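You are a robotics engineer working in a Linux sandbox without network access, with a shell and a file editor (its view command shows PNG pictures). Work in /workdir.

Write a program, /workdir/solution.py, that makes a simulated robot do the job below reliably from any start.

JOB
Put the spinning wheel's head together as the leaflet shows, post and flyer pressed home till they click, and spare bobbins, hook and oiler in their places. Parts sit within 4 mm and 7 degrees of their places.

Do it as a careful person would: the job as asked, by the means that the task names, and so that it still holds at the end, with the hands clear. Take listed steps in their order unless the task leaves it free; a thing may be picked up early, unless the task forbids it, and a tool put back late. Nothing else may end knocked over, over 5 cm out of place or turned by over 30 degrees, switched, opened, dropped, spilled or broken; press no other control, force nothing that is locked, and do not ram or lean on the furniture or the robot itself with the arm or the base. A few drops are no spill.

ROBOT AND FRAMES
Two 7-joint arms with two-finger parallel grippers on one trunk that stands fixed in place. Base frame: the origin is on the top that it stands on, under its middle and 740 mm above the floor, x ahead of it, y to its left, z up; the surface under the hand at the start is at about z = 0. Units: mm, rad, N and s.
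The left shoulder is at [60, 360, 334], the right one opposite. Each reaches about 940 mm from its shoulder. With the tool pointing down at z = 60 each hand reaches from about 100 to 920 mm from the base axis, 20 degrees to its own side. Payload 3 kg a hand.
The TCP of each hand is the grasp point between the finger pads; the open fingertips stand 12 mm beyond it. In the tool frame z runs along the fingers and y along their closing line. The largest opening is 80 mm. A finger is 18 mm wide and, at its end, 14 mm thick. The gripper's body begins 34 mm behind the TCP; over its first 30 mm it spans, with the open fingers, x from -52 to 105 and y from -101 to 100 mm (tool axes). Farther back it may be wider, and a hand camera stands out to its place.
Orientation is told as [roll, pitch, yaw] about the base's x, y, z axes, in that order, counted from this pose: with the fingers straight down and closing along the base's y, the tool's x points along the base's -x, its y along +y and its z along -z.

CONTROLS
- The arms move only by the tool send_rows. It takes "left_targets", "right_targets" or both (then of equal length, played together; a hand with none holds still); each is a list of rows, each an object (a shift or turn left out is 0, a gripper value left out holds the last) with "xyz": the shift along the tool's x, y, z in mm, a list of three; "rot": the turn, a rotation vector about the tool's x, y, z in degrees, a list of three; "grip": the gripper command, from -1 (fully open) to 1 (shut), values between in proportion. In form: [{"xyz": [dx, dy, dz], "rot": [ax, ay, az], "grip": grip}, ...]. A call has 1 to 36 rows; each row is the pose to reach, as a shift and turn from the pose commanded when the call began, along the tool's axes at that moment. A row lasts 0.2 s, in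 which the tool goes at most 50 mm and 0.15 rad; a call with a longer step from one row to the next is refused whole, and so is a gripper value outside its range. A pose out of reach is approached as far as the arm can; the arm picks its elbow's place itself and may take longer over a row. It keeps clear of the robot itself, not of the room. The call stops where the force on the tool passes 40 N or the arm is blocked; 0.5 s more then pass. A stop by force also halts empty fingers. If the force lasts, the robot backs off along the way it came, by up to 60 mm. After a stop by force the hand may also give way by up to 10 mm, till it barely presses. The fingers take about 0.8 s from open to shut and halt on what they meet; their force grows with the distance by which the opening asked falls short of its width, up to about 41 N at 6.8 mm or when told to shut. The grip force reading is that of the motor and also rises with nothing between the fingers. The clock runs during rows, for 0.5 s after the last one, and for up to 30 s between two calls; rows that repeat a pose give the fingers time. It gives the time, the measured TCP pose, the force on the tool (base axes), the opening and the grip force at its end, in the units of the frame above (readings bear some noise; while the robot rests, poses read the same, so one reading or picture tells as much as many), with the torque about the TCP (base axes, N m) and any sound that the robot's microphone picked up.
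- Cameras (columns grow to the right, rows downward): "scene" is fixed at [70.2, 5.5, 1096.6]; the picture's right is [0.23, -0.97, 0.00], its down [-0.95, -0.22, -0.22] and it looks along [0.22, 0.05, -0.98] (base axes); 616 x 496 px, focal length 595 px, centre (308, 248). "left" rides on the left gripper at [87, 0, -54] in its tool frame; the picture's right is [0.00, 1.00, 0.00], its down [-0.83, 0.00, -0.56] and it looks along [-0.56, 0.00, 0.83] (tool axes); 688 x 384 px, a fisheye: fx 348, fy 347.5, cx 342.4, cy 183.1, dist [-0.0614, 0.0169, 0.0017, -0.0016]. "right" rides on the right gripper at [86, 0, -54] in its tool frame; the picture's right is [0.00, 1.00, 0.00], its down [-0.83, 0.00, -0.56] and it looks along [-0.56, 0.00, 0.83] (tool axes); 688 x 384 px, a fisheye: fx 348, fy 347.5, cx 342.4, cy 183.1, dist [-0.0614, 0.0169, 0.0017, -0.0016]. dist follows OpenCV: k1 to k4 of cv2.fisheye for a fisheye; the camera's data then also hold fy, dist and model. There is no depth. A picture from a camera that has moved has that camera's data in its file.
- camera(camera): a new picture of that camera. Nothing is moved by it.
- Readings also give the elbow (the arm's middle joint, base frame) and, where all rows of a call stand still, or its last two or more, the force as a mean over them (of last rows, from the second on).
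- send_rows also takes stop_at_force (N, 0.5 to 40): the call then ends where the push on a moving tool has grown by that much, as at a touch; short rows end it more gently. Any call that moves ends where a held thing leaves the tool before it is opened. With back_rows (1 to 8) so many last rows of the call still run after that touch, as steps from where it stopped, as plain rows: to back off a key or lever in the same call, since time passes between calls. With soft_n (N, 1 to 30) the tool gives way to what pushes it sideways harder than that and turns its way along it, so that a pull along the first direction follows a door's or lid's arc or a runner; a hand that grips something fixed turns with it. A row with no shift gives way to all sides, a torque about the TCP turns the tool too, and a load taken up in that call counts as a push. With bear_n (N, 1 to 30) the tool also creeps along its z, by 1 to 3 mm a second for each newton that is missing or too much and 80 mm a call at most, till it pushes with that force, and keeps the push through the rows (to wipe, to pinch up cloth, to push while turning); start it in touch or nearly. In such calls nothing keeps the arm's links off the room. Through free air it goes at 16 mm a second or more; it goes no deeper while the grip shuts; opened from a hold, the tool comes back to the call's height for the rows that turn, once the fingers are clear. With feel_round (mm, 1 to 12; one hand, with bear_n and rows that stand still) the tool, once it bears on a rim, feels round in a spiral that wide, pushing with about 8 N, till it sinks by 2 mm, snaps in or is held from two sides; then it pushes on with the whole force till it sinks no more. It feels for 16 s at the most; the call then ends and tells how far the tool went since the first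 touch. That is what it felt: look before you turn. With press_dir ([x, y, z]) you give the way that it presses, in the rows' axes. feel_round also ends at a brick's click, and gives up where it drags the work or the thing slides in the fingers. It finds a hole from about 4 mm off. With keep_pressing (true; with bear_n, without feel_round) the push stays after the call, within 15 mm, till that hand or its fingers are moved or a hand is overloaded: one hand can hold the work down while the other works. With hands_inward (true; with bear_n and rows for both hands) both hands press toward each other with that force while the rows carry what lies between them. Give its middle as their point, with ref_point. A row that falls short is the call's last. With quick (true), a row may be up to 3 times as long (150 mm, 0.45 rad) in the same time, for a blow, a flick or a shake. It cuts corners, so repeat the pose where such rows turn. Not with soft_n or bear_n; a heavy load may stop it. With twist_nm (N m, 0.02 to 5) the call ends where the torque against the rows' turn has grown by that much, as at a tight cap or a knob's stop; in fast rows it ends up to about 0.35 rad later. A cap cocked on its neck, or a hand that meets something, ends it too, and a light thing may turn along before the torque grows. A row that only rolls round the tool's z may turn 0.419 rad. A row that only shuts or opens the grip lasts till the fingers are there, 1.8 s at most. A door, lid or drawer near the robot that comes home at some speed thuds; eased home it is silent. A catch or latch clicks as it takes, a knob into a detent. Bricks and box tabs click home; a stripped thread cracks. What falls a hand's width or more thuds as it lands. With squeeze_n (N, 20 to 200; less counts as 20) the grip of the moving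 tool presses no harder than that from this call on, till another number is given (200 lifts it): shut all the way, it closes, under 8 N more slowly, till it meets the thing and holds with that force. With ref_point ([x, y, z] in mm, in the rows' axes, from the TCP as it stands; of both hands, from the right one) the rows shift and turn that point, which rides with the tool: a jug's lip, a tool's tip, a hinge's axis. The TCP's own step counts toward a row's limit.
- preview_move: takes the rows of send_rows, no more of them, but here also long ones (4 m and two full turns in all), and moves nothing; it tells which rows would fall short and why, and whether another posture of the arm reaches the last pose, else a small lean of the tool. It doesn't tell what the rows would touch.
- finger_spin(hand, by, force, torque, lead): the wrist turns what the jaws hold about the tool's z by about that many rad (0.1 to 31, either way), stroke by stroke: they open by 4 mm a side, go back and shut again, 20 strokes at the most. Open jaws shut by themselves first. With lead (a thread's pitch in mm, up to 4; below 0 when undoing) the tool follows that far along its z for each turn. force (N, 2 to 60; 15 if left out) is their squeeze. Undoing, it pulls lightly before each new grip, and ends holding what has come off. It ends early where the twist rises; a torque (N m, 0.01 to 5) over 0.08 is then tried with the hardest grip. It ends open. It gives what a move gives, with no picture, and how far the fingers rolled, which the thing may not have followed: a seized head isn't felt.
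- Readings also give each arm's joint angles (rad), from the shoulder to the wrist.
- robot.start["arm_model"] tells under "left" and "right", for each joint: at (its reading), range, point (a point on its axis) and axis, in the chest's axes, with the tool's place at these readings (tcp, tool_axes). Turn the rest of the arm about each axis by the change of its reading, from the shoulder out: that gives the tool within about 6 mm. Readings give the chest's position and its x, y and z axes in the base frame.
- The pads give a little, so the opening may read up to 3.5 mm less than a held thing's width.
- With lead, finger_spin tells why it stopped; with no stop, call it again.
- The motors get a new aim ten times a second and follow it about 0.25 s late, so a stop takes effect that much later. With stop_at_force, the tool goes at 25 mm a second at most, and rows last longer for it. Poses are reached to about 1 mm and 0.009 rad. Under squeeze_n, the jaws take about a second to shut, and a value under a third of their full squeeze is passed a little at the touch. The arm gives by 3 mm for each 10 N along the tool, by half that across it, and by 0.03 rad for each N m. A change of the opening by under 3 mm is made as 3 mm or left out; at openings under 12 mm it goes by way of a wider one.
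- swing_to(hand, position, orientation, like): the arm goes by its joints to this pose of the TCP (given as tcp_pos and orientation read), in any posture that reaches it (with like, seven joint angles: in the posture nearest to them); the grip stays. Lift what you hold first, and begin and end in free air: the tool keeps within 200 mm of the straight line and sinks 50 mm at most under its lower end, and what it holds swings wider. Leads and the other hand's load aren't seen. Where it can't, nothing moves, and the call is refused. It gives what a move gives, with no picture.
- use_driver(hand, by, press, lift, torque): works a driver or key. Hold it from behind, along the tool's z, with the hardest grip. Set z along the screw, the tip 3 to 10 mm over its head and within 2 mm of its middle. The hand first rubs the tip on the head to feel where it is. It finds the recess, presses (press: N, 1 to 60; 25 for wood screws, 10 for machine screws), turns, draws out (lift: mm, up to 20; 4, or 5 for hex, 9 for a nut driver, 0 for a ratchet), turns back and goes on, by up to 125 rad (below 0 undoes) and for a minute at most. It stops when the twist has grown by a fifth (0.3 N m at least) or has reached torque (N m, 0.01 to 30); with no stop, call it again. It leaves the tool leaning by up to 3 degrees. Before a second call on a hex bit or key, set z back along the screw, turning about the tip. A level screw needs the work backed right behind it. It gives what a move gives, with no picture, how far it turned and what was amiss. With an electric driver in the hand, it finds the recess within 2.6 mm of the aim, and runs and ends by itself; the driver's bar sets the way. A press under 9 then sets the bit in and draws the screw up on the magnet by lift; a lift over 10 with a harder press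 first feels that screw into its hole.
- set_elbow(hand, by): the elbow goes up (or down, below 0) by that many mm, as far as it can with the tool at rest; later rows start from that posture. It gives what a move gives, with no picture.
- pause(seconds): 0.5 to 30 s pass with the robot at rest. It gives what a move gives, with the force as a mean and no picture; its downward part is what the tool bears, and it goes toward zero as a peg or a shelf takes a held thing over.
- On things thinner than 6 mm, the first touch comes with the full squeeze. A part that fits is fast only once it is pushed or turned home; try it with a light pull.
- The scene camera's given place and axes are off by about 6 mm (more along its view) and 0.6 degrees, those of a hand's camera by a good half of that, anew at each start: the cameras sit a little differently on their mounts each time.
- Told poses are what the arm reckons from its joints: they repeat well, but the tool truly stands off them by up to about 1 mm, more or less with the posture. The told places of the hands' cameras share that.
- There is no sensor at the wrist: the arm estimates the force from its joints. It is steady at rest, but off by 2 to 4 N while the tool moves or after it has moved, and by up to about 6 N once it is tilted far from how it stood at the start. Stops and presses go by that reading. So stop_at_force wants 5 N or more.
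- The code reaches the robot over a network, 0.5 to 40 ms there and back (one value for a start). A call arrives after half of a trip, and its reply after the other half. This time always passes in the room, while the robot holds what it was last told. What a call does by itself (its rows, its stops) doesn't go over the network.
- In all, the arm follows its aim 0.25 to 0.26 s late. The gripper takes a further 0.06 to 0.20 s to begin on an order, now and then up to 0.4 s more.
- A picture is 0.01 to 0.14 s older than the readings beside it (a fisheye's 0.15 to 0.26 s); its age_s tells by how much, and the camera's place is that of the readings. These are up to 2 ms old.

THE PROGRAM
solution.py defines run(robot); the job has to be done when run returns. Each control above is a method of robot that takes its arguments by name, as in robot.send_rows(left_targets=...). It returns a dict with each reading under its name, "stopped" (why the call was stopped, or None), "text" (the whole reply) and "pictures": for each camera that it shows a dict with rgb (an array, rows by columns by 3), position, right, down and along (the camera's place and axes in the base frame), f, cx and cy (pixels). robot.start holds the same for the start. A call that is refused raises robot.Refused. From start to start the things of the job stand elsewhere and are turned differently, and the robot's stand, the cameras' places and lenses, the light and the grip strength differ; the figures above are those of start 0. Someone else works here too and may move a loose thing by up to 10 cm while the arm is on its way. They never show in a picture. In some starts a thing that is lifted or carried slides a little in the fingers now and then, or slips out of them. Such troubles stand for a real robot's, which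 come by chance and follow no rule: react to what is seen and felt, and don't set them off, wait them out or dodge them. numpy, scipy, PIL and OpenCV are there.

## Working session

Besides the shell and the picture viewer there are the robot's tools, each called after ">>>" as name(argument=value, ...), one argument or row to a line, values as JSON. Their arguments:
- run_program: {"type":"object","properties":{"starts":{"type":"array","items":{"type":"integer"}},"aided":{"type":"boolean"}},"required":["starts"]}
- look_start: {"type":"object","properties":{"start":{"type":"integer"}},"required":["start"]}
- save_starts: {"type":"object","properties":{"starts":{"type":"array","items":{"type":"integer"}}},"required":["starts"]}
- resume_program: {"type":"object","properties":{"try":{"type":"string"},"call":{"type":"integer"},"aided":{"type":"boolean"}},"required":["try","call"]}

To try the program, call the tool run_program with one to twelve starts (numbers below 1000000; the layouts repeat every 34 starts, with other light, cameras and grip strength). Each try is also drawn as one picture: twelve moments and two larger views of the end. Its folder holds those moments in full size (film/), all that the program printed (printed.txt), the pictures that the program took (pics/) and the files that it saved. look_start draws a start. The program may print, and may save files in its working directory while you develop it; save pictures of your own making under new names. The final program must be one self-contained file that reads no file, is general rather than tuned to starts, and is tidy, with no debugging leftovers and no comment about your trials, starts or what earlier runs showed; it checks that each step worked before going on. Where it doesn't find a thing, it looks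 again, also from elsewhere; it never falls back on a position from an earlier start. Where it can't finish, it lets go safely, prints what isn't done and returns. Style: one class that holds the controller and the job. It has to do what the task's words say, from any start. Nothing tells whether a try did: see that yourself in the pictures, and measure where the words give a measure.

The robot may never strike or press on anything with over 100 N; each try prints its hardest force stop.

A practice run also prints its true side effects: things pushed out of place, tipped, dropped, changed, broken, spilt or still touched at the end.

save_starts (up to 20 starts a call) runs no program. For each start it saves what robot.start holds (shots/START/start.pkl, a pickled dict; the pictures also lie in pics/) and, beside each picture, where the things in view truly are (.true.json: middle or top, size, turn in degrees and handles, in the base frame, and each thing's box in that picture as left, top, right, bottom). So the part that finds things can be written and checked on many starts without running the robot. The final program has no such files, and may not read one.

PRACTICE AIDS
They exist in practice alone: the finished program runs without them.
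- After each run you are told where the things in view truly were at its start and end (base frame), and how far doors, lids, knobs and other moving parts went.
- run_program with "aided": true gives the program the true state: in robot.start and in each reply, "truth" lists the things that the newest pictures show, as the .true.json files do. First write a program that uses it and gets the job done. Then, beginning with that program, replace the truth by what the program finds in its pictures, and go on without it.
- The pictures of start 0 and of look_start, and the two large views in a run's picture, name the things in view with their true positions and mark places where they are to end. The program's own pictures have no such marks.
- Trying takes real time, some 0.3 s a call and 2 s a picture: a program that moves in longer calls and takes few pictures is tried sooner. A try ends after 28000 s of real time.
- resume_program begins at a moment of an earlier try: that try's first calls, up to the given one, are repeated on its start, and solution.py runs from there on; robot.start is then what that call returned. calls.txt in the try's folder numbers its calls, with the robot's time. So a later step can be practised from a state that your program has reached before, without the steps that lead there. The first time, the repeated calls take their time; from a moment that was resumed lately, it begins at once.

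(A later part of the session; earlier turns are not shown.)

```bash
cd /workdir/my; ls; wc -l src/*.py; cat src/6_tfind.py
```

```text
__pycache__
a.txt
b.txt
b0.txt
b1.txt
b2.py
b3.py
b4.py
b5.py
b6.py
b7.py
b8.py
base.txt
bench.py
bench_037.txt
build.sh
c1.py
c2.py
c3.py
c4.py
c5.py
c6.py
c7.py
c8.py
c9.py
cal0.npy
cal0.py
cal10.pkl
d1.py
d2.py
d27.txt
d31.txt
d33.txt
dall.txt
dev.py
devjob.py
devsol.py
diag.py
dims.py
dry.py
dry1.txt
e1.py
e2.py
e3.py
e40.py
ed.py
ep.py
exp1.py
exp_gap.py
exp_gap2.py
f1.py
f2.py
f3.py
f4.py
f5.py
fake.py
final.py
ft.py
g1.py
g10.py
g2.py
g3.py
g4.py
g5.py
g6.py
g7.py
g8.py
g8_28.pkl
g9.py
h1.py
h2.py
h3.py
h4.py
hard
hv.py
kin.py
leaf.png
lib.py
log.py
lv.sh
m0.png
m1.png
m2.png
m3.png
m4.png
m5.png
m6.py
meas.py
mon.sh
mont.py
o1.txt
o2.txt
o_emptybobbin.png
o_flyer.png
o_greenbobbin.png
o_hook.png
o_innerpin.png
o_knob.png
o_oiler.png
o_post.png
o_redbobbin.png
o_spindle.png
o_washer.png
p1.py
rails.py
rect.py
sc.py
show.py
sol.py
sol_036.py
src
src_022
src_032
src_033
src_034
src_035
src_036
src_037
st.py
stats.py
sv.py
t.py
t1.py
t10.py
t11.py
t12.py
t13.py
t14.py
t15.py
t16.py
t17.py
t18.py
t2.py
t3.py
t4.py
t5.py
t6.py
t7.py
t8.py
t9.py
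tab.py
tab2.py
top.py
v.png
v1.png
vt.py
w0.pkl
w1.py
w2.py
x1.py
x2.py
x3.py
x4.py
x5.py
y1.py
y2.py
y3.py
y4.py
y5.py
y6.py
z1.py
z10.py
z11.py
z12.py
z13.py
z14.py
z2.py
z3.py
z4.py
z5.py
z6.py
z7.py
z8.py
z9.py
   206 src/1_geom.py
   245 src/2_models.py
   253 src/3_vision.py
   188 src/4_arm.py
   332 src/5_job.py
   131 src/6_see.py
   364 src/6_tfind.py
   185 src/7_handle.py
   566 src/8_do.py
  2470 total
    # ------------------------------------------------------------ finding

    def group(self, name):
        return [name] + [part for part, (carrier, _) in self.on.items() if carrier == name]

    def model_of(self, name, parts=None):
        """The model of a thing with all that it carries, or with some of those parts."""
        parts = self.group(name)[1:] if parts is None else parts
        return combined([(np.eye(4), MODELS[name])] + [(self.on[part][1], MODELS[part]) for part in parts])

    def move(self, name, pose):
        """Note a new pose of a thing, and with it those of the parts that it carries."""
        self.at[name] = pose
        self.at.update({part: pose @ self.on[part][1] for part in self.group(name)[1:]})

    def forget(self, name):
        for thing in self.group(name):
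            self.at.pop(thing, None)

    def points_of(self, name):
        return carry(self.at[name], fill(MODELS[name].solids, 30)[:, :3])

    def overhead(self, views, masks, grid, stuff, z):
        """For each view a map of how much the spots at a height look like a stuff, and one of how well it shows them."""
        maps = []
        for view, mask in zip(views, masks):
            points = (spot(inverse(self.eye(view)), (0, 0, z)) + grid @ self.eye(view)[:2, :3]).astype(np.float32)
            pixels = project(view, points)
            tint = sample(np.dstack([view.tint - self.table_tint[view.camera], mask.astype(np.float32)]), pixels)
            weight = in_picture(view, pixels) * (1 - tint[..., 2]) * view.focal[0] ** 2 / np.sum(points ** 2, -1)
            maps.append((likeness(tint[..., :2], stuff), np.minimum(weight, 0.7)))
        return np.float32(maps).swapaxes(0, 1)

    def matches(self, name, views, area, level, without):
        """Where in an area the colours in the views best match a thing that rests at a level: scores, rests and poses."""
        def within_and_beside(like, weight):
            """Maps of how much a spot speaks for a match that covers it, and against one beside it; unseen spots speak against."""
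            total = weight.sum(0) + 0.08
            return np.sum(like * weight, 0) / total, ((np.sum(np.sqrt(like) * weight, 0) + 0.06) / total) ** 2

        model = self.model_of(name)
        size = np.ptp(fill(model.solids, 9)[:, :3], axis=0).max() + 18
        cell = float(np.clip(size / 30, 3, 8))
        grid, found = chart(area, cell), []
        if not grid.size:
            return found
        fences = np.eye(4), drawn_in(self.keep_out, 8)
        masks = [silhouettes(view, self.eye(view), self.bodies(view, without + self.doubted) + [fences]) for view in views]
        for tilt, roll in RESTS[name]:
            rest = resting(model, tilt, roll)
            layers = template(model, rest, cell)
            maps = [within_and_beside(*self.overhead(views, masks, grid, stuff, level + z)) for stuff, z, _, _ in layers]
            for yaw in yaws(name, tilt, 6 if size > 200 else 12):
                score = 0
                for (_, _, points, weights), pair in zip(layers, maps):
                    cells = np.rint(points @ turn(Z, yaw)[:2, :2].T / cell).astype(int)
                    span = np.abs(cells).max()
                    kernel = np.zeros((2 * span + 1,) * 2, np.float32)
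                    np.add.at(kernel, tuple((cells + span).T), weights)
                    for like, half in zip(pair, (kernel.clip(min=0), kernel.clip(max=0))):
                        score = score + cv2.filter2D(like, -1, half, borderType=cv2.BORDER_CONSTANT)
                peaks = np.argwhere((score == cv2.dilate(score, np.ones((9, 9)))) & (score > 0.1))
                found += [(score[i, k], (tilt, roll, level), shift(*grid[i, k], level) @ turn(Z, yaw) @ rest) for i, k in peaks]
        return found

    def edge_matches(self, name, view, area, top):
        """Where on the base or a board the edges in a view best match a part, whatever its colour: scores, rests and poses."""
        eye, model, level, found = self.eye(view), MODELS[name], TOPS[top], []
        tiles = chart([(30 - half, half + 20) for half in MODELS[top].solids[0].half[:2]], 76).reshape(-1, 2)
        tiles = [tile for tile in carry(self.at[top], np.c_[tiles, np.full(len(tiles), level)])
                 if all(low - 20 < v < high + 20 for v, (low, high) in zip(tile, area))
                 and np.linalg.norm(tile - spot(eye)) < 520 and in_picture(view, project(view, spot(inverse(eye), tile)))]
        if not tiles:
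            return found
        rims = np.zeros(view.image.shape[:2], np.uint8)
        rims[tuple(self.traced(view, eye, MODELS[top], self.at[top], pack([])).pixels.round().astype(int).T[::-1])] = 1
        maps = edge_maps(view, silhouettes(view, eye, self.bodies(view, [name, *TOPS, *self.doubted])) | (cv2.dilate(rims, np.ones((5, 5))) > 0))
        steps = chart(((-38, 38), (-38, 38)), 3.5).reshape(-1, 2) @ self.at[top][:2, :2].T
        for tilt, roll in RESTS[name]:
            rest = resting(model, tilt, roll)
            for tile, yaw in product(tiles, yaws(name, tilt, 10)):
                T = shift(*tile) @ turn(Z, yaw) @ rest
                line = self.traced(view, eye, model, T, pack([]), 5)
                columns, rows = project(view, line.seen + (steps @ eye[:2, :3])[:, None]).round().astype(int).transpose(2, 0, 1)
                sides = np.rint(np.arctan2(line.normals[:, 1], line.normals[:, 0]) * 12 / np.pi).astype(int) % 12
                edges = maps[sides, rows.clip(0, maps.shape[1] - 1), columns.clip(0, maps.shape[2] - 1)]
                scores = edges @ line.weight / (line.weight.sum() + 8)
                found.append((scores.max(), (tilt, roll, level), shift(*steps[scores.argmax()]) @ T))
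        return found

    def ground(self, without):
        """The low solids on which a part may have come to lie since the work began."""
        solids = pack([(T, MODELS[name].solids) for name, T in self.at.items() if name not in without and self.first_at])
        return pick_out(solids, extents(solids)[1] < 60)

    def on_paper(self, points):
        """Whether points lie where the first views show the pale edge of a leaflet, which looks much like a pin."""
        return np.mean(self.pale.query(points[:, :2], distance_upper_bound=4)[0] < 2.5) > 0.5

    def sifted(self, name, found):
        """The best and most different among matches, let down on what lies under them: scores, poses, and whether they are raised."""
        group, model = self.group(name), self.model_of(name)
        inner = fill(model.solids, 9)[:, :3]
        size = np.ptp(inner, axis=0).max() + 18
        ignored = group + self.doubted if name in PARTS else self.at
        ground, known, kept = self.ground(ignored), self.obstacles(ignored, margin=False), []
        for score, rest, T in sorted(found, key=lambda match: -match[0])[:900]:
            if kept and score < 0.5 * kept[0][0]:
                break
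            raised = rest[2] > 0 or distances(ground, carry(T, inner)).min(initial=0) < 0
            rivals = [np.linalg.norm(carry(T, inner) - points, axis=1).max() for _, kind, points, _ in kept if kind == (rest, raised)]
            if len(rivals) < (3 if raised else 6) and min(rivals, default=size) > 0.45 * size and not self.on_paper(carry(T, inner)):
                pose = settled(model, T, ground) if raised else T
                rise = spot(pose, middle_of(model))[2] - spot(T, middle_of(model))[2]
                on_table = all(low + 15 < v < high - 15 for v, (low, high) in zip(spot(pose, middle_of(model)), self.top))
                if on_table and -0.8 * rest[2] <= rise < 20 and distances(known, carry(pose, inner)).min() > -3:
                    kept.append((score, (rest, raised), carry(T, inner), pose))
        return [(score, pose, raised) for score, (_, raised), _, pose in kept]

    def guesses(self, name, views, area):
        """Likely poses of a thing; once work is under way, a part may lie on the base or a board."""
        group, size = self.group(name), np.ptp(fill(MODELS[name].solids, 9)[:, :3], axis=0).max() + 18
        tops = [top for top in TOPS if top in self.first_at and name in PARTS]
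        found = self.matches(name, views, area, 0, group)
        for top in tops:
            near = np.array([np.clip(span, *limits) for span, limits in zip(around(self.points_of(top), size / 2), area)])
            found += [match for share in (0.5, 1) for match in self.matches(name, views, near, share * TOPS[top], group + tops)]
        return self.sifted(name, found)

    def colouring(self, item):
        """From 0 to 1, how well the colours in its views agree with those of a match."""
        own, likes = pack([(item.pose, item.model.solids)]), [0.0]
        for view, solid in product(item.views, item.model.solids):
            eye, balls = self.eye(view), fill([solid], 4)
            points = carry(item.pose, balls[:, :3])
            points += balls[:, 3:] * unit(spot(eye) - points)
            pixels = project(view, carry(inverse(eye), points))
            shown = in_picture(view, pixels) & ~hidden(own, spot(eye), points, 3) & ~hidden(pack(self.bodies(view, item.names)), spot(eye), points)
            likes += list(likeness(sample(view.tint, pixels[shown]) - self.table_tint[view.camera], solid.stuff))
        return np.mean(likes)

    def rated(self, name, views, score, pose, raised):
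        """A guess, moved onto the edges in some views and rated by how well it lies on them."""
        model = self.model_of(name)
        middle = spot(pose, middle_of(model))
        item = sought(self.group(name), model, pose, (8, 8, 2 * raised, 3 * raised, 3 * raised, 8), shift(*middle))
        item.guess, item.score, item.raised, item.views = pose, score, raised, self.showing(middle, views)
        blur = 6 * item.views[-1].focal[0] / np.linalg.norm(spot(item.views[-1].told) - middle) * (1 if name in PARTS else 2)
        self.fit([item], item.views, np.geomspace(max(blur, 3), 1.8, 5))
        item.rating = np.sqrt(score) * item.support * item.count / (item.count + 25) * (1 - 0.1 * raised)
        return item

    def polished(self, name, item):
        """The best match from a few more guesses about one; an outline easily sticks to the wrong side of a thin rod."""
        for _ in range(12):
            if item.support < 0.7:
                jolt = item.axes @ shift(*self.random.normal(0, 4, 2)) @ turn(Z, self.random.normal(0, 4)) @ inverse(item.axes)
                item = max(item, self.rated(name, item.views, item.score, jolt @ item.guess, item.raised), key=lambda item: item.rating)
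        return item

    def by_edges(self, name, views, area):
        """Matches for a part on the base or a board of its own colour, each looked for in the newest view that shows it."""
        found = [match for top in TOPS for match in next(filter(None, (self.edge_matches(name, view, area, top) for view in views[::-1])), [])]
        for guess in self.sifted(name, found):
            item = self.rated(name, views, *guess)
            colouring = self.colouring(item)
            item.score, item.rating = item.score * colouring, item.rating * np.sqrt(colouring)
            yield item

    def find(self, name, views, area=None, expected=()):
        """The poses in which some views may show a thing with what it carries, as matched items, the best first."""
        guesses = self.guesses(name, views, area or self.top)
        guesses += [(score, T @ roll, raised) for score, T, raised in guesses[:3] for roll in ANY_ROLL[2:12:2] if name == 'post' and abs(T[2, 2]) > 0.9]
        guesses += [(max(guesses[0][0] if guesses else 0, 0.35), pose, raised) for pose, raised in expected]
        items = [self.rated(name, views, *guess) for guess in guesses]
        items = [item for item in items if not self.on_paper(carry(item.pose, fill(item.model.solids, 9)[:, :3]))]
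        if self.first_at and name in PARTS and all(item.rating < 1.3 * SURE for item in items):
            items += self.by_edges(name, views, area or self.top)
        items.sort(key=lambda item: -item.rating)
        if name in PARTS and items and items[0].support < 0.7:
            items[:3] = [self.polished(name, item) for item in items[:3]]
        fair = sorted((item for item in items if item.rating > 0.12), key=lambda item: -item.rating)
        ties = sum(item.rating > 0.82 * fair[0].rating for item in fair)
        return sorted(fair[:ties], key=lambda item: -item.rating * (self.colouring(item) + 0.1)) + fair[ties:]

    def grounded(self, name, item):
        """The pose of a match; one that has sunk into what it lies on, or floats a little above it, is made to rest there."""
        seats = [spot(self.at[board] @ seats[name]) for board, seats in SEATS.items() if name in seats]
        if not item.raised or any(np.linalg.norm(spot(item.pose) - seat) < 7 for seat in seats):
            return item.pose
        rested, points = copy(item), fill(item.model.solids, 9)[:, :3]
        rested.pose, rested.sigma = settled(item.model, item.pose, self.ground([name, *self.doubted])), item.sigma * (0.5, 0.5, 0, 0, 0, 0.5)
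        self.fit([rested], item.views, (5, 3, 2, 1.8))
        rise = np.abs(carry(rested.pose, points) - carry(item.pose, points))[:, 2].max()
        return rested.pose if rise < 11 and rested.support > 0.75 * item.support else item.pose

    def glimpse(self, name, views):
        """Note the best match for a thing, if there is a fair one."""
        for item in self.find(name, views)[:1]:
            if item.rating > 0.15:
                self.move(name, item.pose)
        return name in self.at

    def showing(self, point, views):
        """The three views that show a point largest."""
        def size(view):
            seen = spot(inverse(self.eye(view)), point)
            return in_picture(view, project(view, seen), 10) * view.focal[0] / np.linalg.norm(seen)
        return sorted(views, key=size)[-3:]

    def calibrate(self, views):
        """Match the large things and the cameras' places on their mounts together."""
        names = [*TOPS, 'red bobbin', 'green bobbin']
        items = [sought([name], MODELS[name], self.at[name], (15, 15, 0, 0, 0, 3), shift(*spot(self.at[name]))) for name in names]
        self.fit(items, views, (12, 8, 5, 3, 2, 1.5), calibrate=True)
        for name, item in zip(TOPS, items):
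            self.move(name, item.pose)

    def map_table(self, views):
        """Find how far the table reaches, with the wall behind it, and fence off the leaflets and whatever else is not of this job."""
        cell, self.keep_out = 10, []
        grid = chart(TABLE, cell)
        masks = [silhouettes(view, self.eye(view), self.bodies(view)) for view in views]
        like, weight = self.overhead(views, masks, grid, 'table', 0)
        bare = np.max(like * (weight > 0.05), 0) > 0.5
        depths = np.max(ndimage.binary_opening(bare, np.ones((5, 3))) * grid[..., 0], 0)
        sides = grid[0, depths > 0, 1]
        wall = max(np.percentile(depths[depths > 0], 90), NEAREST_WALL)
        self.top = (0, wall), (sides.min(), sides.max() + cell)
        self.room = surroundings(wall, *self.top[1])
        other = ~bare & (weight.max(0) > 0.1) & (grid[..., 0] < wall - cell)
        other &= (grid[..., 1] > sides.min()) & (grid[..., 1] < sides.max() - 30)
        paper = np.max(self.overhead(views, masks, grid, 'paper', 0)[0] * (weight > 0.05), 0) > 0.5
        sheets, count = ndimage.label(ndimage.binary_opening(ndimage.binary_closing(other & paper, np.ones((3, 3))), np.ones((3, 3))))
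        for label in range(1, count + 1):
            sheet = sheets == label
            columns = np.flatnonzero(sheet.any(0))
            x, y = grid[np.argmax(sheet[:, columns], 0), columns].T
            if len(columns) > 15 and np.median(x) > 350:
                slope, offset = theilslopes(x, y)[:2]
                ends = np.array([(offset + slope * v - cell, v, 0) for v in y[np.abs(x - offset - slope * y) < 2 * cell][[0, -1]]])
                self.keep_out += easel(frame(ends.mean(0), Z, (1, -slope, 0)), np.linalg.norm(ends[1] - ends[0]) + 3 * cell)
        things = self.obstacles(table=False)
        other &= distances(things, np.c_[grid.reshape(-1, 2), np.full(other.size, 10)]).min(1).reshape(other.shape) > 15
        blobs, _ = ndimage.label(ndimage.uniform_filter((other & (grid[..., 0] > 100)).astype(float), 8) > 0.72)
        for label in np.flatnonzero(np.bincount(blobs.ravel()) > 75)[1:]:
            middle, (length, width), yaw = cv2.minAreaRect(grid[blobs == label])
            self.keep_out.append(slab(length + 70, width + 70, 105, 'other', at=shift(*middle) @ turn(Z, yaw)))
        self.dbg_map = bare, other, paper  #DBG
        self.map_pale(views, masks)

    def map_pale(self, views, masks):
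        """Note the spots at the fences that are white or grey."""
        grid = chart(TABLE, 3).reshape(-1, 2)
        grid = grid[distances(pack([(np.eye(4), self.keep_out)]), np.c_[grid, np.full(len(grid), 2)]).min(1, initial=9) < 3]
        like, weight = self.overhead(views, masks, grid, 'steel', 0)
        self.pale = KDTree(grid[np.sum(like * weight, 0) > 0.5 * weight.sum(0)])

    def sweep(self, offset):
        """Views from high above all along the table, from places that are shifted by an offset."""
        views = []
        for hand, y, roll in SWEEP:
            arm = self.arms[hand]
            options = [(ahead, up, more) for ahead in (0, 40, 80) for up in (0, 50) for more in (0, 20, -20)]
            tools = np.array([frame(np.add((330 + ahead, y, 470 + up), offset), -Z, Y) @ turn(Z, roll + more)
                              for ahead, up, more in options]) @ inverse(CAMERA_MOUNT)
            costs = np.abs(options) @ (1 / 40, 1 / 50, 1 / 10)
            with suppress(Setback):
                if not arm.load:
                    self.reach(self.stations(arm, tools[:, None], costs, self.tool_balls(arm.width), self.obstacles(), 20))
                    views.append(self.snap(hand))
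        return views + [self.snap('scene')]

    def look(self, points, distance, unlike=(), arms=None, without=()):
        """A view of some points from a free hand."""
        return self.snap(self.reach(self.viewpoints(arms or self.free_arms(), points, distance, without, unlike)).arm.hand)

    def survey(self):
        """Find all things, and learn how the cameras sit."""
        self.on = {part: (board, T) for board, seats in SEATS.items() for part, T in seats.items()}
        self.keep_out = [box((0, 800), (-2000, 2000), (0, 170), 'other'), box((470, 800), (-2000, 2000), (0, 280), 'other')]
        views, unknown = [], self.keep_out
        for offset in (0, 0, 0), (50, 120, 0), (-40, -120, 0):
            self.keep_out = unknown
            views += self.sweep(offset)
            self.keep_out = []
            if all([name in self.at or self.glimpse(name, views) for name in TOPS]):
                break
        else:
            raise Setback('the base or a board is not to be seen')
        self.calibrate(views)
        self.map_table(views)
        loose = [name for name in PARTS if name not in self.on]
        for name in loose:
            self.glimpse(name, views)
        for hand, board in (('right', 'bobbin board'), ('left', 'spindle board')):
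            close = []
            for name in ('base', board, 'base'):
                with suppress(Setback):
                    close.append(self.look(self.points_of(name), 250, close, [self.arms[hand]], self.group(name)))
            views += close
        self.calibrate(views)
        self.map_table(views)
        for name in loose:
            with suppress(Setback):
                self.locate(name, views)

    def inspect(self, name, item, views, expected):
        """Look at a match from close by, from up to three sides; give the best match there, and add the views to the others."""
        close, expected = [], [(T, raised) for T, raised in expected if np.linalg.norm(spot(T) - spot(item.pose)) < 25]
        for count in range(3):
            self.move(name, item.pose)
            points = self.points_of(name)
            with suppress(Setback):
                close.append(self.look(points, 200 if name in PARTS else 300, close, without=self.group(name)))
            self.forget(name)
            if close:
                item = next(iter(self.find(name, close, around(points, 30), [(item.pose, item.raised), *expected])), None)
            if not item or (count and not 0.6 * SURE < item.rating < SURE) or (item.rating > 1.4 * SURE and not item.raised):
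                break
        views += close
        return item

    def search(self, name, views, last, expected):
        """The pose of a thing, made sure of from close by; go on to further views, first about its last place, until it is found.

        Other parts may have been knocked about as well, so their places are doubted in turn.
        """
        tried, best = [], None
        for attempt in range(5):
            trusted = (self.on, PARTS, self.group('base'))[attempt % 3] if self.first_at else PARTS
            self.doubted = [part for part in PARTS if part not in trusted]
            if attempt > 2:
                views += self.sweep(self.random.uniform((-120, -130, -90), (60, 130, 0)))
            elif attempt or not views:
                with suppress(Setback):
                    views.append(self.look(last * (1, 1, 0) + (110 + 50 * attempt) * np.array([X, Y, -X, -Y]), 330 + 50 * attempt, views[-2:]))
            for item in self.find(name, views, None, expected) if views else ():
                middle = spot(item.pose, middle_of(item.model))
                if all(np.linalg.norm(middle - other) > 25 for other in tried) and (item.rating > 0.2 or attempt > 1):
                    tried.append(middle)
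                    item = self.inspect(name, item, views, expected)
                    if item and (not best or item.rating > best.rating):
                        best = item
                    if (best and best.rating > SURE) or len(tried) > 2 * attempt + 1:
                        break
            if best and best.rating > SURE - 0.025 * attempt:
                return self.grounded(name, best)
        raise Setback(f'the {name} is not to be found')

    def locate(self, name, views=()):
        """Find a thing anew. A part may be where it was, where it was taken from, or on its way in."""
        before = self.at.get(name)
        last = self.lost_at if before is None else spot(before)
        expected = [] if views else [(T, name in PARTS) for T in (before, self.taken_from.get(name)) if T is not None]
        if name in PARTS and not views and np.linalg.norm(last - spot(self.at['base'], mouth(name))) < 170:
            expected += [(self.place_of(name) @ short_of(name, mm), True) for mm in np.arange(0, PARTS[name].entry if name in ON_AXLE else 1, 10)]
        self.on.pop(name, None)
        self.forget(name)
        try:
            self.move(name, self.search(name, list(views), last, expected))
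        finally:
            if name in TOPS and name not in self.at:
                self.move(name, before)
```

```bash
cd /workdir/my; cat src/8_do.py
```

```text
    # ------------------------------------------------------------ taking and setting down

    def refit(self, name, views):
        """Match the base or a board anew; it counts as shifted only if that matches better."""
        firm = [part for part in self.group(name)[1:] if name != 'base' or part not in ON_AXLE]
        pose, model = levelled(self.at[name]), self.model_of(name, firm)
        still, shifted = (sought([name, *firm], model, pose, (far, far, 0.2, 0.05, 0.05, far / 2.5), pose) for far in (0.6, 5))
        self.fit([still], views, (3.5, 2, 1.5))
        self.fit([shifted], views, (16, 10, 6, 3.5, 2, 1.5))
        item = shifted if shifted.support > 1.12 * still.support + 0.04 and shifted.count > 60 else still
        if item.count > 60 and item.support < SEEN:
            return False
        self.move(name, item.pose)
        return True

    def track_base(self, views):
        """Match the base anew; if it is no longer about where it was, look for it."""
        if not self.refit('base', views):
            self.draw_back()
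            self.locate('base')
            raise Setback('the base had moved')

    def match_held(self, arm, views, sideways):
        """The best match of a held part; only a view from the side shows how it has slid or turned between the fingers."""
        end_on = abs(arm.grip[:3, 2] @ unit(spot(CAMERA_MOUNT))) > 0.93
        slide, lean = (3, 4) if sideways else (1.2, 0.02 if end_on else 1.2)
        sag, items = -unit(arm.tool[2, :3] * (1, 0, 1)), []
        for slid, turned in product((0, 5, 10), (0, 4, -4, 9, -9, 16, -16, 25, -25)):
            pose = shift(*slid * sag) @ turn(Y, turned) @ arm.grip
            items.append(sought([arm.load], MODELS[arm.load], pose, (slide, 0.4, slide, 0.5, lean, 0.5), np.eye(4), arm.hand))
            self.fit(items[-1:], views, (10, 6, 3.5, 2, 1.5))
            if not sideways or items[0].evidence > 0.65:
                break
        return max(items, key=lambda item: item.evidence * (1.1 if item is items[0] else 1))

    def watch(self, arm):
        """Views from a hand, and from the other one if it stands by."""
        other = self.other(arm)
        return [self.snap(each.hand) for each in ((arm, other) if other.watching or other.way_out else (arm,))]

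    def take_aim(self, arm):
        """Match a held part and the base about its way in, each against the other; tell whether the part matched well."""
        name, views = arm.load, self.watch(arm)
        self.track_base(views)
        match, parts, pairs = self.match_held(arm, views, self.other(arm).watching), GOES_ON.get(name, []), []
        for offset in [(0, 0), *2.2 * ANY_ROLL[::4, :2, 0]]:
            pose = levelled(self.at['base']) @ shift(*offset)
            base = sought(['base', *parts], self.model_of('base', parts), pose, (2, 2, 0.6, 0.1, 0.1, 0.3), pose @ shift(*mouth(name)))
            base.focus = mouth(name)
            pairs.append((copy(match), base))
            self.fit(pairs[-1], views, (6, 4, 3, 2, 1.5))
        held, base = max(pairs, key=lambda pair: (pair[0].evidence + pair[1].evidence) * (1.05 if pair is pairs[0] else 1))
        if base.support > SEEN:
            self.move('base', base.pose)
        if held.support > SEEN:
            arm.grip = held.pose
        slip = untwist(arm.grip @ arm.hold.pose)
        if np.linalg.norm(slip[:3]) > 7 or np.degrees(np.linalg.norm(slip[3:])) > 8:
            arm.hold = arm.hold._replace(pose=inverse(arm.grip))
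            raise Setback(f'the {name} has shifted in the fingers')
        return held.support > 1.3 * SEEN

    def recheck(self, name, view):
        """Match a part anew from close by; if it is not there, look for its board or for itself."""
        board, before = self.on.get(name, (None,))[0], self.at[name]
        if not board or self.refit(board, [view]):
            item = sought([name], MODELS[name], self.at[name], (3, 3, 0.5, 0.7, 0.7, 3), shift(*spot(self.at[name])))
            self.fit([item], [view], (4, 2.5, 1.5) if board else (9, 6, 3.5, 2, 1.5))
            if item.support > SEEN:
                self.at[name] = item.pose
            if item.evidence > SEEN:
                return
        if board:
            self.locate(board)
        if not board or np.linalg.norm(spot(self.at[name]) - spot(before)) < 4:
            self.locate(name)
        raise Setback(f'the {name} had moved')

    def take(self, arm, name, hold):
        path, before = self.reach(self.pick_stations(arm, name, hold), width=opening(hold)).path, self.at[name]
        self.recheck(name, self.snap(arm.hand))
        path = self.at[name] @ inverse(before) @ path
        arm.aim, arm.way_out = arm.tool, [path[0]]
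        if not self.send(arm, path[1:3], stop_at_force=14):
            arm.aim = arm.tool
            self.send(arm, [path[3]], stop_at_force=10)
        miss = spot(inverse(arm.tool) @ path[3])
        if np.linalg.norm(miss) > 3:
            self.give_up_grip(arm, name, f'the fingers met something beside the {name}')
        self.jaws(arm, 0, squeeze_n=PARTS[name].squeeze)
        if not -4 < arm.width - hold.width < (2 if hold.askew is None else 14):
            self.jaws(arm, opening(hold))
            self.give_up_grip(arm, name, f'the fingers did not close on the {name}')
        miss = spot(inverse(arm.tool) @ path[3])
        arm.load, arm.hold, arm.grip = name, hold._replace(askew=None), shift(miss[0], 0, miss[2]) @ inverse(hold.pose)
        self.taken_from[name] = self.at[name]
        self.on.pop(name, None)
        self.forget(name)
        arm.way_out = [path[4]]
        self.withdraw(arm)
        if arm.width > hold.width + 2:
            self.jaws(arm, 0, squeeze_n=PARTS[name].squeeze)
        if arm.width > hold.width + 2:
            self.send(arm, [path[3]], stop_at_force=8)
            self.let_go(arm, 25)
            self.give_up_grip(arm, name, f'the {name} sat askew in the fingers')

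    def give_up_grip(self, arm, name, reason):
        """Draw back from a part that the fingers missed, and see how it lies now."""
        self.withdraw(arm)
        if name not in self.on:
            self.locate(name)
        raise Setback(reason)

    def withdraw(self, arm):
        way, arm.way_out = arm.way_out, []
        if way and self.send(arm, way):
            raise Setback(f'the {arm.hand} hand was stopped as it drew back')

    def let_go(self, arm, clear):
        name, arm.load = arm.load, None
        self.jaws(arm, min(arm.hold.width + clear, 80))
        self.at[name] = arm.tool @ arm.grip
        arm.way_out = [arm.aim @ shift(z=-50)]

    def shed(self, arm):
        """After a slip the part may still hang in the fingers, even if they shut: lower the hand and open it wide."""
        arm.slipped, start = False, arm.tool
        self.jaws(arm, 0, squeeze_n=20)
        width, room = min(arm.width + 40, 80), 2 if arm.width > 0.4 else 60
        solids, balls, way, low = self.obstacles(), self.tool_balls(width), arm.joints[None], start
        for tool in subdivide([start, shift(z=-600) @ start], 8):
            way = follow(arm, way[0], [tool])
            if (way is None or not self.at_ease(arm, way, solids, self.other(arm).joints)
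                    or clearance(solids, carry(tool[None], balls[:, :3]), balls[:, 3], 70)[0] < room):
                break
            low = tool
        self.send(arm, [low], stop_at_force=7)
        self.jaws(arm, width)
        arm.way_out = [start] + arm.way_out

    def set_down(self, arm, pose, fall):
        """Put what a hand holds down in a pose, from which it may fall a little."""
        name, self.at[arm.load] = arm.load, pose
        stations = list(islice(self.pick_stations(arm, name, arm.hold), 4))
        self.forget(name)
        path = self.reach(station._replace(path=station.path[[4, 3]], joints=station.joints[[4, 3]]) for station in stations).path
        arm.way_out = [path[0]]
        if not self.send(arm, [shift(z=14) @ path[1]], stop_at_force=12):
            self.send(arm, [shift(z=-1.5) @ path[1]], step=2, stop_at_force=6)
        self.let_go(arm, 14)
        self.at[name] = shift(z=-fall) @ path[1] @ inverse(arm.hold.pose)
        self.withdraw(arm)
        self.recheck(name, self.snap(arm.hand))

    def drag(self, name, handle, holds, pose):
        """Grip a thing by a handle and draw it to another pose without lifting it."""
        change, ways = pose @ inverse(self.at[name]), []
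        for hold in holds:
            tools = self.at[handle] @ PARTS[handle].turns @ hold.pose
            paths = np.stack([tools @ shift(z=-55), tools @ shift(z=-20), tools], 1)
            for arm in self.free_arms():
                balls, others = self.tool_balls(opening(hold)), self.obstacles(self.group(name))
                for station in islice(self.stations(arm, paths, self.tilt_costs(tools), balls, self.obstacles(), 0.3), 3):
                    onward = change @ station.path[::-1]
                    way = follow(arm, station.joints[-1], onward)
                    if way is not None and self.at_ease(arm, way, others, RESTING):
                        ways.append(station._replace(index=hold))
        station = self.reach(sorted(ways, key=lambda station: station.cost), width=opening(holds[0]))
        arm, before = station.arm, self.at['base']
        self.track_base([self.snap(arm.hand)])
        path = self.at['base'] @ inverse(before) @ station.path
        arm.aim, arm.way_out = arm.tool, [path[0]]
        if self.send(arm, path[1:], stop_at_force=12):
            raise Setback(f'the fingers met something beside the {handle}')
        self.jaws(arm, 0, squeeze_n=200)
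        gripped = arm.width > station.index.width - 4
        if gripped:
            self.send(arm, [pose @ inverse(self.at[name]) @ path[2]], step=6, stop_at_force=20)
            self.move(name, arm.tool @ inverse(path[2]) @ self.at[name])
        self.jaws(arm, opening(station.index))
        arm.way_out = [arm.aim @ shift(z=-55)]
        self.withdraw(arm)
        if not gripped:
            raise Setback(f'the fingers did not close on the {handle}')

    def shove(self, name):
        """Make room about a part by pushing it, or the base or a board that it lies beside, with shut fingertips."""
        def meets(station):
            gaps = clearance(self.obstacles(), carry(station.path[:4], balls[:, :3]), balls[:, 3])
            return gaps[:2].min() > 1 and gaps[2:].min() < -2

        points, balls = self.points_of(name), self.tool_balls(0)
        near = [top for top in TOPS if distances(pack([(self.at[top], MODELS[top].solids)]), points).min() < 60 and points[:, 2].min() < TOPS[top]]
        for _, thing, face, far, pose in sorted((push for thing in [name] + near for push in self.pushes(thing, name)), key=lambda push: -push[0]):
            stations = merge(*(self.push_stations(arm, face, far, [thing], margin=1.5, spins=range(0, 360, 45)) for arm in self.free_arms()),
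                             key=lambda station: station.cost)
            with suppress(NoPlan):
                station = self.reach(filter(meets, stations), width=0)
                break
        else:
            raise NoPlan(f'there is no way to make room about the {name}')
        arm, station.arm.way_out = station.arm, [station.path[0]]
        if not self.send(arm, [station.path[1]], stop_at_force=10):
            if not self.send(arm, [station.path[-1]], stop_at_force=14):
                self.move(thing, pose)
            back = shift(*-8 * face[:3, 2]) @ arm.tool
            arm.way_out = [back, shift(z=45) @ back]
        self.withdraw(arm)
        for each in dict.fromkeys((thing, name)):
            self.locate(each)

    def move_aside(self, name, grasps, wanted, fall=0, clear_of=None):
        """Set a part down elsewhere, taking it first unless it is in a hand."""
        arm, hold, pose = self.detour(name, grasps, wanted, fall, clear_of)
        if not arm.load:
            self.take(arm, name, hold)
        self.set_down(arm, pose, fall)

    def make_way(self, name, grasps):
        """Change something so that a part can be brought to its place: move a part in the way, the part itself or the base."""
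        def clear_away(other, fall=0):
            self.move_aside(other, self.grasps(other), list(self.fitting_grasps(other)), fall, spot(self.at[name]))

        def shift_base(grasps):
            if 'post' not in self.group('base'):
                raise NoPlan(f'no hand can bring the {name} to its place')
            self.drag('base', 'post', POST_HANDLES, self.better_base(name, grasps))

        def give_up_margin():
            if self.cramped or distances(pack([(np.eye(4), self.keep_out)]), self.points_of(name)).min(initial=40) > 35:
                raise NoPlan(f'the {name} is not at a fence')
            self.cramped = True

        wanted = list(self.fitting_grasps(name))
        if not wanted:
            return shift_base(None)
        blockers = [(other, freed) for other, freed in self.blockers(name) if len(freed) > len(grasps)]
        remedies = [partial(clear_away, other) for other, freed in blockers if any(self.placings(name, freed))]
        remedies += [partial(self.move_aside, name, grasps, wanted)] + [partial(clear_away, other) for other, _ in blockers]
        remedies += [partial(self.move_aside, name, grasps, wanted, fall) for fall in FALLS[1:]] + [partial(shift_base, grasps)] * bool(grasps)
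        remedies += [partial(self.move_aside, name, grasps, [], fall) for fall in FALLS] + [give_up_margin, partial(self.shove, name)]
        self.first_that_works(remedies, f'no hand can take the {name}')

    def first_that_works(self, steps, complaint):
        for step in steps:
            with suppress(NoPlan):
                return step()
        raise NoPlan(complaint)

    def lay_aside(self, arm):
        """Set down what a hand holds, if possible so that it can be taken anew for its place."""
        if arm.load:
            steps = [partial(self.move_aside, arm.load, [(0, arm, arm.hold)], wanted, fall)
                     for fall in FALLS for wanted in (list(self.fitting_grasps(arm.load)), [])]
            self.first_that_works(steps, f'there is nowhere to set the {arm.load} down')

    def fetch(self, name):
        """Get a part into a hand, and give a station from which it can be put in its place."""
        for _ in range(4):
            grasps = self.grasps(name)
            for hold, station in islice(self.placings(name, grasps), 1):
                self.take(station.arm, name, hold)
                return station
            self.make_way(name, grasps)
        raise Setback(f'there is no way to bring the {name} to its place')

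    # ------------------------------------------------------------ putting in place

    def back_spindle(self, stations, beside):
        """Push the spindle home with shut fingertips and leave them there."""
        station = self.reach(stations, beside, 0)
        arm = station.arm
        for leg, options in enumerate(({'stop_at_force': 14}, {'stop_at_force': 16, 'step': 6})):
            arm.way_out = list(station.path[leg::-1])
            if self.send(arm, [station.path[(1, -1)[leg]]], **options):
                self.spindle_in_doubt = True
                raise Setback('the fingers met something on their way to the whorl')
        self.note_spindle(0)

    def short(self, name):
        """How far a part on the axle is short of its place."""
        return short_of(name, 1)[2, 3] * spot(inverse(PLACES[name]) @ self.on[name][1])[2]

    def note_spindle(self, out):
        """Note how far the spindle stands out; as it goes in, it takes along what is on it."""
        way = max(self.short('spindle') - out, 0)
        self.on.update({part: ('base', self.on[part][1] @ short_of(part, way)) for part in THREADED if part in self.group('base')})
        self.on['spindle'] = 'base', PLACES['spindle'] @ short_of('spindle', out)
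        self.move('base', self.at['base'])

    def gauge_spindle(self):
        """See how far the spindle stands out of the post."""
        views = []
        for _ in range(3):
            views.append(self.look(carry(self.place_of('spindle'), np.linspace(0, -90 * Z, 5)), 220, views, without=['spindle']))
            self.track_base(views)
            place = self.place_of('spindle')
            items = [sought(['spindle'], MODELS['spindle'], place @ short_of('spindle', mm), (1, 1, 4, 1, 1, 0.1), place) for mm in range(0, 110, 5)]
            for item in items:
                self.fit([item], views, (5, 3, 2, 1.5))
            best = max(items, key=lambda item: item.evidence)
            if best.support > 1.2 * SEEN:
                self.spindle_in_doubt = False
                return self.note_spindle(max(-spot(inverse(place) @ best.pose)[2], 0))
        raise Setback('the whorl is not to be seen')

    def observe(self, station):
        """Bring the other hand to where it sees a held part and its way in from the side, if it can get there."""
        arm, other = station.arm, self.other(station.arm)
        part, goal, heights = arm.tool @ arm.grip, spot(self.at['base'], mouth(arm.load)), fill(MODELS[arm.load].solids)[:, 2]
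        points = np.vstack([carry(part, np.linspace(heights.min() * Z, heights.max() * Z, 6)),
                            np.linspace(spot(part, PARTS[arm.load].tip * Z), goal, 5)[:-1]])
        side = arm.tool[:3, 1] * np.sign(arm.tool[:3, 1] @ (other.shoulder - goal)) + 0.6 * Z
        for distance in (210, 350):
            with suppress(Setback):
                self.reach(self.viewpoints([other], points, distance, facing=side, partner=station.joints[[0, 4, 6]], beside=arm), True)
                other.watching = True
                return

    def sight(self, station, wary):
        """Take aim; when wary, or when the part does not look as it should, with the other hand watching."""
        arm, other = station.arm, self.other(station.arm)
        if wary or not self.take_aim(arm):
            if not other.watching and not other.way_out:
                self.observe(station)
            self.take_aim(arm)

    def enter(self, arm, roll, offsets):
        """Feel a held part's tip into its hole or onto its pin; give the pose in which it will be home, or None."""
        name, entry = arm.load, PARTS[arm.load].entry
        for offset in offsets:
            goal = self.place_of(name) @ roll @ shift(*offset)
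            before, within = (goal @ short_of(name, mm) @ inverse(arm.grip) for mm in (entry + 4, entry - 8))
            if not self.send(arm, [before], stop_at_force=12):
                self.send(arm, [within], step=2, stop_at_force=7)
            went = np.linalg.norm(spot(arm.tool) - spot(within)) < 3
            if went and name in ON_AXLE:
                place = self.place_of(name)
                self.track_base(self.watch(arm))
                went = abs(spot(inverse(place) @ self.place_of(name))[2]) < 3
            if went:
                return goal
            self.send(arm, [before])
        return None

    def press_home(self, arm, way, most, backer=None):
        """Push on in short steps until the part clicks; a hand that backs it comes to meet it, so that the spindle stays home."""
        for _ in range(16):
            if backer and not self.clicked:
                self.send(backer, [shift(*-1.2 * way) @ backer.aim])
            if self.clicked or -arm.force @ way > most or self.send(arm, [shift(*(1.0 if backer else 1.5) * way) @ arm.aim]):
                break
        if not self.clicked:
            raise Setback(f'the {arm.load} did not click')

    def ease_off(self, arm, way):
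        """Take the push off a part."""
        for _ in range(3):
            if -arm.force @ way > 4:
                self.send(arm, [shift(*0.3 * (arm.force @ way) * way) @ arm.aim])

    def share_end_play(self, arm, way):
        """Pull the flyer lightly till the whorl bears on the post, then leave the spindle's end play on both sides of it."""
        self.send(arm, [shift(*-5.5 * way) @ arm.tool], step=2)
        self.withdraw(self.other(arm))
        self.send(arm, [shift(*2.2 * way) @ arm.aim])

    def line_up(self, arm, planned):
        """Bring a held part before its place and aim it, with the other hand behind the spindle if it is to go on that."""
        name, self.other(arm).watching = arm.load, False
        station = self.reach([station for _, station in self.placings(name, [(0, arm, arm.hold)])] or planned)
        if name not in THREADED or self.setbacks:
            self.sight(station, self.setbacks or name in ('post', 'spindle'))
        if name in THREADED:
            try:
                self.back_spindle(self.backings(station), True)
            except NoPlan:
                self.spindle_in_doubt = self.may_go_unbacked(name)
                if not self.spindle_in_doubt:
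                    self.park(arm)
                    self.back_spindle(self.backings(station), True)
                    self.reach([station], beside=True)
            self.take_aim(arm)
        return station

    def find_way_in(self, arm, station):
        """Go by sight, then by feel, until the tip of a held part is in; give the pose in which the part will be home.

        Unless a hand backs it, the base slides at each miss, so there is one probe to a look: toward the camera or away.
        """
        name, roll = arm.load, PARTS[arm.load].turns[station.index]
        for attempt, offsets in enumerate(PROBES):
            if attempt:
                self.sight(station, True)
            if name in ON_AXLE and not self.other(arm).way_out:
                to_camera = unit(spot(inverse(arm.grip) @ CAMERA_MOUNT)[:2])
                offsets = [NUDGES[(attempt + len(PROBES) * self.setbacks) % len(NUDGES)] * to_camera]
            arm.aim, arm.way_out = arm.tool, [station.path[0]]
            goal = self.enter(arm, roll, offsets)
            if goal is not None:
                return goal
        raise Setback(f'the {name} did not find its way in')

    def feed_spindle(self, arm, goal):
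        """Push the spindle on in short stages, and stop if it binds and takes the base along; tell how far it stands out."""
        other, place = self.other(arm), self.place_of('spindle')
        for out in np.linspace(SHAFT - 8, arm.hold.early, int((SHAFT - arm.hold.early) / 9))[1:]:
            stopped = self.send(arm, [goal @ short_of('spindle', out) @ inverse(arm.grip)], step=4, stop_at_force=9)
            seen = self.refit('base', [self.snap(other.hand if other.watching else arm.hand)])
            if stopped or not seen or abs(spot(inverse(place) @ self.place_of('spindle'))[2]) > 4:
                break
        out = max(-spot(inverse(self.place_of('spindle')) @ arm.tool @ arm.grip)[2], 0)
        if out > SHAFT - 30:
            raise Setback('the spindle stuck on its way in')
        return out

    def push_in(self, arm, goal):
        """Push a part that has entered as far as the fingers can take it; tell how far short of its place that is."""
        name, early = arm.load, arm.hold.early
        way, end = -goal[:3, 2], goal @ short_of(name, early) @ inverse(arm.grip)
        beyond = -4 if name == 'flyer' else 0 if early or name in THREADED else 2
        self.send(arm, [shift(*beyond * way) @ end], step=4, stop_at_force=9)
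        if name == 'post':
            self.press_home(arm, way, 34)
        elif name == 'flyer':
            self.press_home(arm, way, 28, self.other(arm))
            self.share_end_play(arm, way)
        elif (spot(end) - spot(arm.tool)) @ way > (4 if name in THREADED else max(11 - early, 4)):
            raise Setback(f'the {name} stuck on its way in')
        if name in THREADED:
            return early
        self.ease_off(arm, way)
        return 0

    def put(self, arm, planned=()):
        """Bring the part in a hand to its place and let it go there."""
        name, station = arm.load, self.line_up(arm, planned)
        self.clicked = False
        goal = self.find_way_in(arm, station)
        short = self.feed_spindle(arm, goal) if name == 'spindle' else self.push_in(arm, goal)
        self.withdraw(self.other(arm))
        self.let_go(arm, 8)
        self.withdraw(arm)
        for part in ahead_of(name):
            if self.short(part) > short:
                self.on[part] = 'base', PLACES[part] @ short_of(part, short)
        self.on[name] = 'base', PLACES[name] @ short_of(name, short)
        self.move('base', self.at['base'])
        self.confirm(name, arm)

    def in_place(self, name, view):
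        """Whether a view shows a part in its place."""
        if not self.refit('base', [view]):
            return False
        item = sought([name], MODELS[name], self.at[name], (0.5, 0.5, 3, 1, 1, 0.1), self.at[name])
        self.fit([item], [view], (5, 3, 2, 1.5))
        return item.support > SEEN and abs(spot(inverse(self.at[name]) @ item.pose)[2]) < 4

    def confirm(self, name, arm):
        """Make sure that a part is where it was put, looking again from elsewhere if need be."""
        views = [self.snap(arm.hand)]
        for _ in range(2):
            if self.in_place(name, views[-1]):
                return
            with suppress(Setback):
                views.append(self.look(self.points_of(name), 200, views, without=[name]))
        if not self.in_place(name, views[-1]):
            self.locate('base')
            self.locate(name)
            if not self.has_arrived(name):
                raise Setback(f'the {name} did not stay in its place')

    def has_arrived(self, name):
        """Whether a part that was looked for is in its place, or so far along the axle that it can be pushed home."""
        off = inverse(self.place_of(name)) @ self.at[name]
        short = short_of(name, 1)[2, 3] * off[2, 3]
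        allowed = PARTS[name].entry - 12 if name in ON_AXLE else 4
        if np.hypot(*off[:2, 3]) < 4 and angle(off[:3, 2], Z) < 7 and -4 < short < allowed:
            if self.clicked or name not in ('post', 'flyer'):
                self.on[name] = 'base', PLACES[name] @ short_of(name, max(short, 0) * (name in ON_AXLE))
        return name in self.group('base')

    def recover(self, name):
        """Find a part that fell, and the parts that it may have struck."""
        self.locate(name)
        points = self.points_of(name)
        way = np.linspace(self.lost_at * (1, 1, 0), points.mean(0), 12)
        for other in PARTS:
            if other != name and other in self.at and other not in self.group('base'):
                solids = pack([(self.at[other], MODELS[other].solids)])
                if distances(solids, points).min() < 0 or (other not in self.on and distances(solids, np.vstack([points, way])).min() < 70):
                    self.locate(other)

    def assemble(self, name):
        """Put a part in its place, going on from whatever a setback has left."""
        for arm in self.arms.values():
            if arm.load and (arm.load != name or not any(self.placings(name, [(0, arm, arm.hold)]))):
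                self.lay_aside(arm)
            elif self.setbacks % 3 == 2:
                with suppress(NoPlan):
                    self.lay_aside(arm)
        holders = {arm.load: arm for arm in self.arms.values()}
        for part in PARTS:
            if part not in self.at and part not in holders:
                self.recover(part)
        with suppress(NoPlan):
            self.seat_spindle()
        if name in holders:
            self.put(holders[name])
        elif not self.has_arrived(name):
            station = self.fetch(name)
            self.put(station.arm, [station])

    def seat_spindle(self):
        """If the spindle stands out, push it home by its whorl, or else draw it home by its tip."""
        if self.spindle_in_doubt:
            self.gauge_spindle()
        if 'spindle' in self.group('base') and self.short('spindle') > 3:
            try:
                self.back_spindle(merge(*(self.whorl_stations(arm) for arm in self.free_arms()), key=lambda station: station.cost), False)
                self.draw_back()
            except NoPlan:
                self.drag('spindle', 'spindle', SHAFT_HANDLES, self.place_of('spindle'))
                self.note_spindle(0)

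    # ------------------------------------------------------------ the whole job

    def draw_back(self):
        for arm in self.arms.values():
            with suppress(Setback, Slip):
                if arm.slipped:
                    self.shed(arm)
                self.withdraw(arm)

    def see_to(self, name):
        """Put one part in its place; whatever goes wrong, draw back and try again."""
        self.cramped = False
        for self.setbacks in range(TRIES):
            try:
                if name not in self.group('base'):
                    self.assemble(name)
                return self.seat_spindle()
            except Exception as trouble:
                print(f'Setback with the {name}: {trouble}.')
                self.draw_back()
        raise Setback(f'the {name} could not be put in its place')

    def work(self):
        try:
            self.survey()
            self.first_at = dict(self.at)
            for name in PARTS:
                self.see_to(name)
        except Setback as trouble:
            print(f'Stopped: {trouble}.')
        for step, arm in product((self.lay_aside, self.make_room), self.arms.values()):
            self.draw_back()
            with suppress(Setback, Slip):
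                step(arm)
        missing = [name for name in PARTS if name not in self.group('base')]
        print('Not done: ' + ', '.join(missing) + '.' if missing else 'The head is put together.')


def run(robot):
    Job(robot).work()
```

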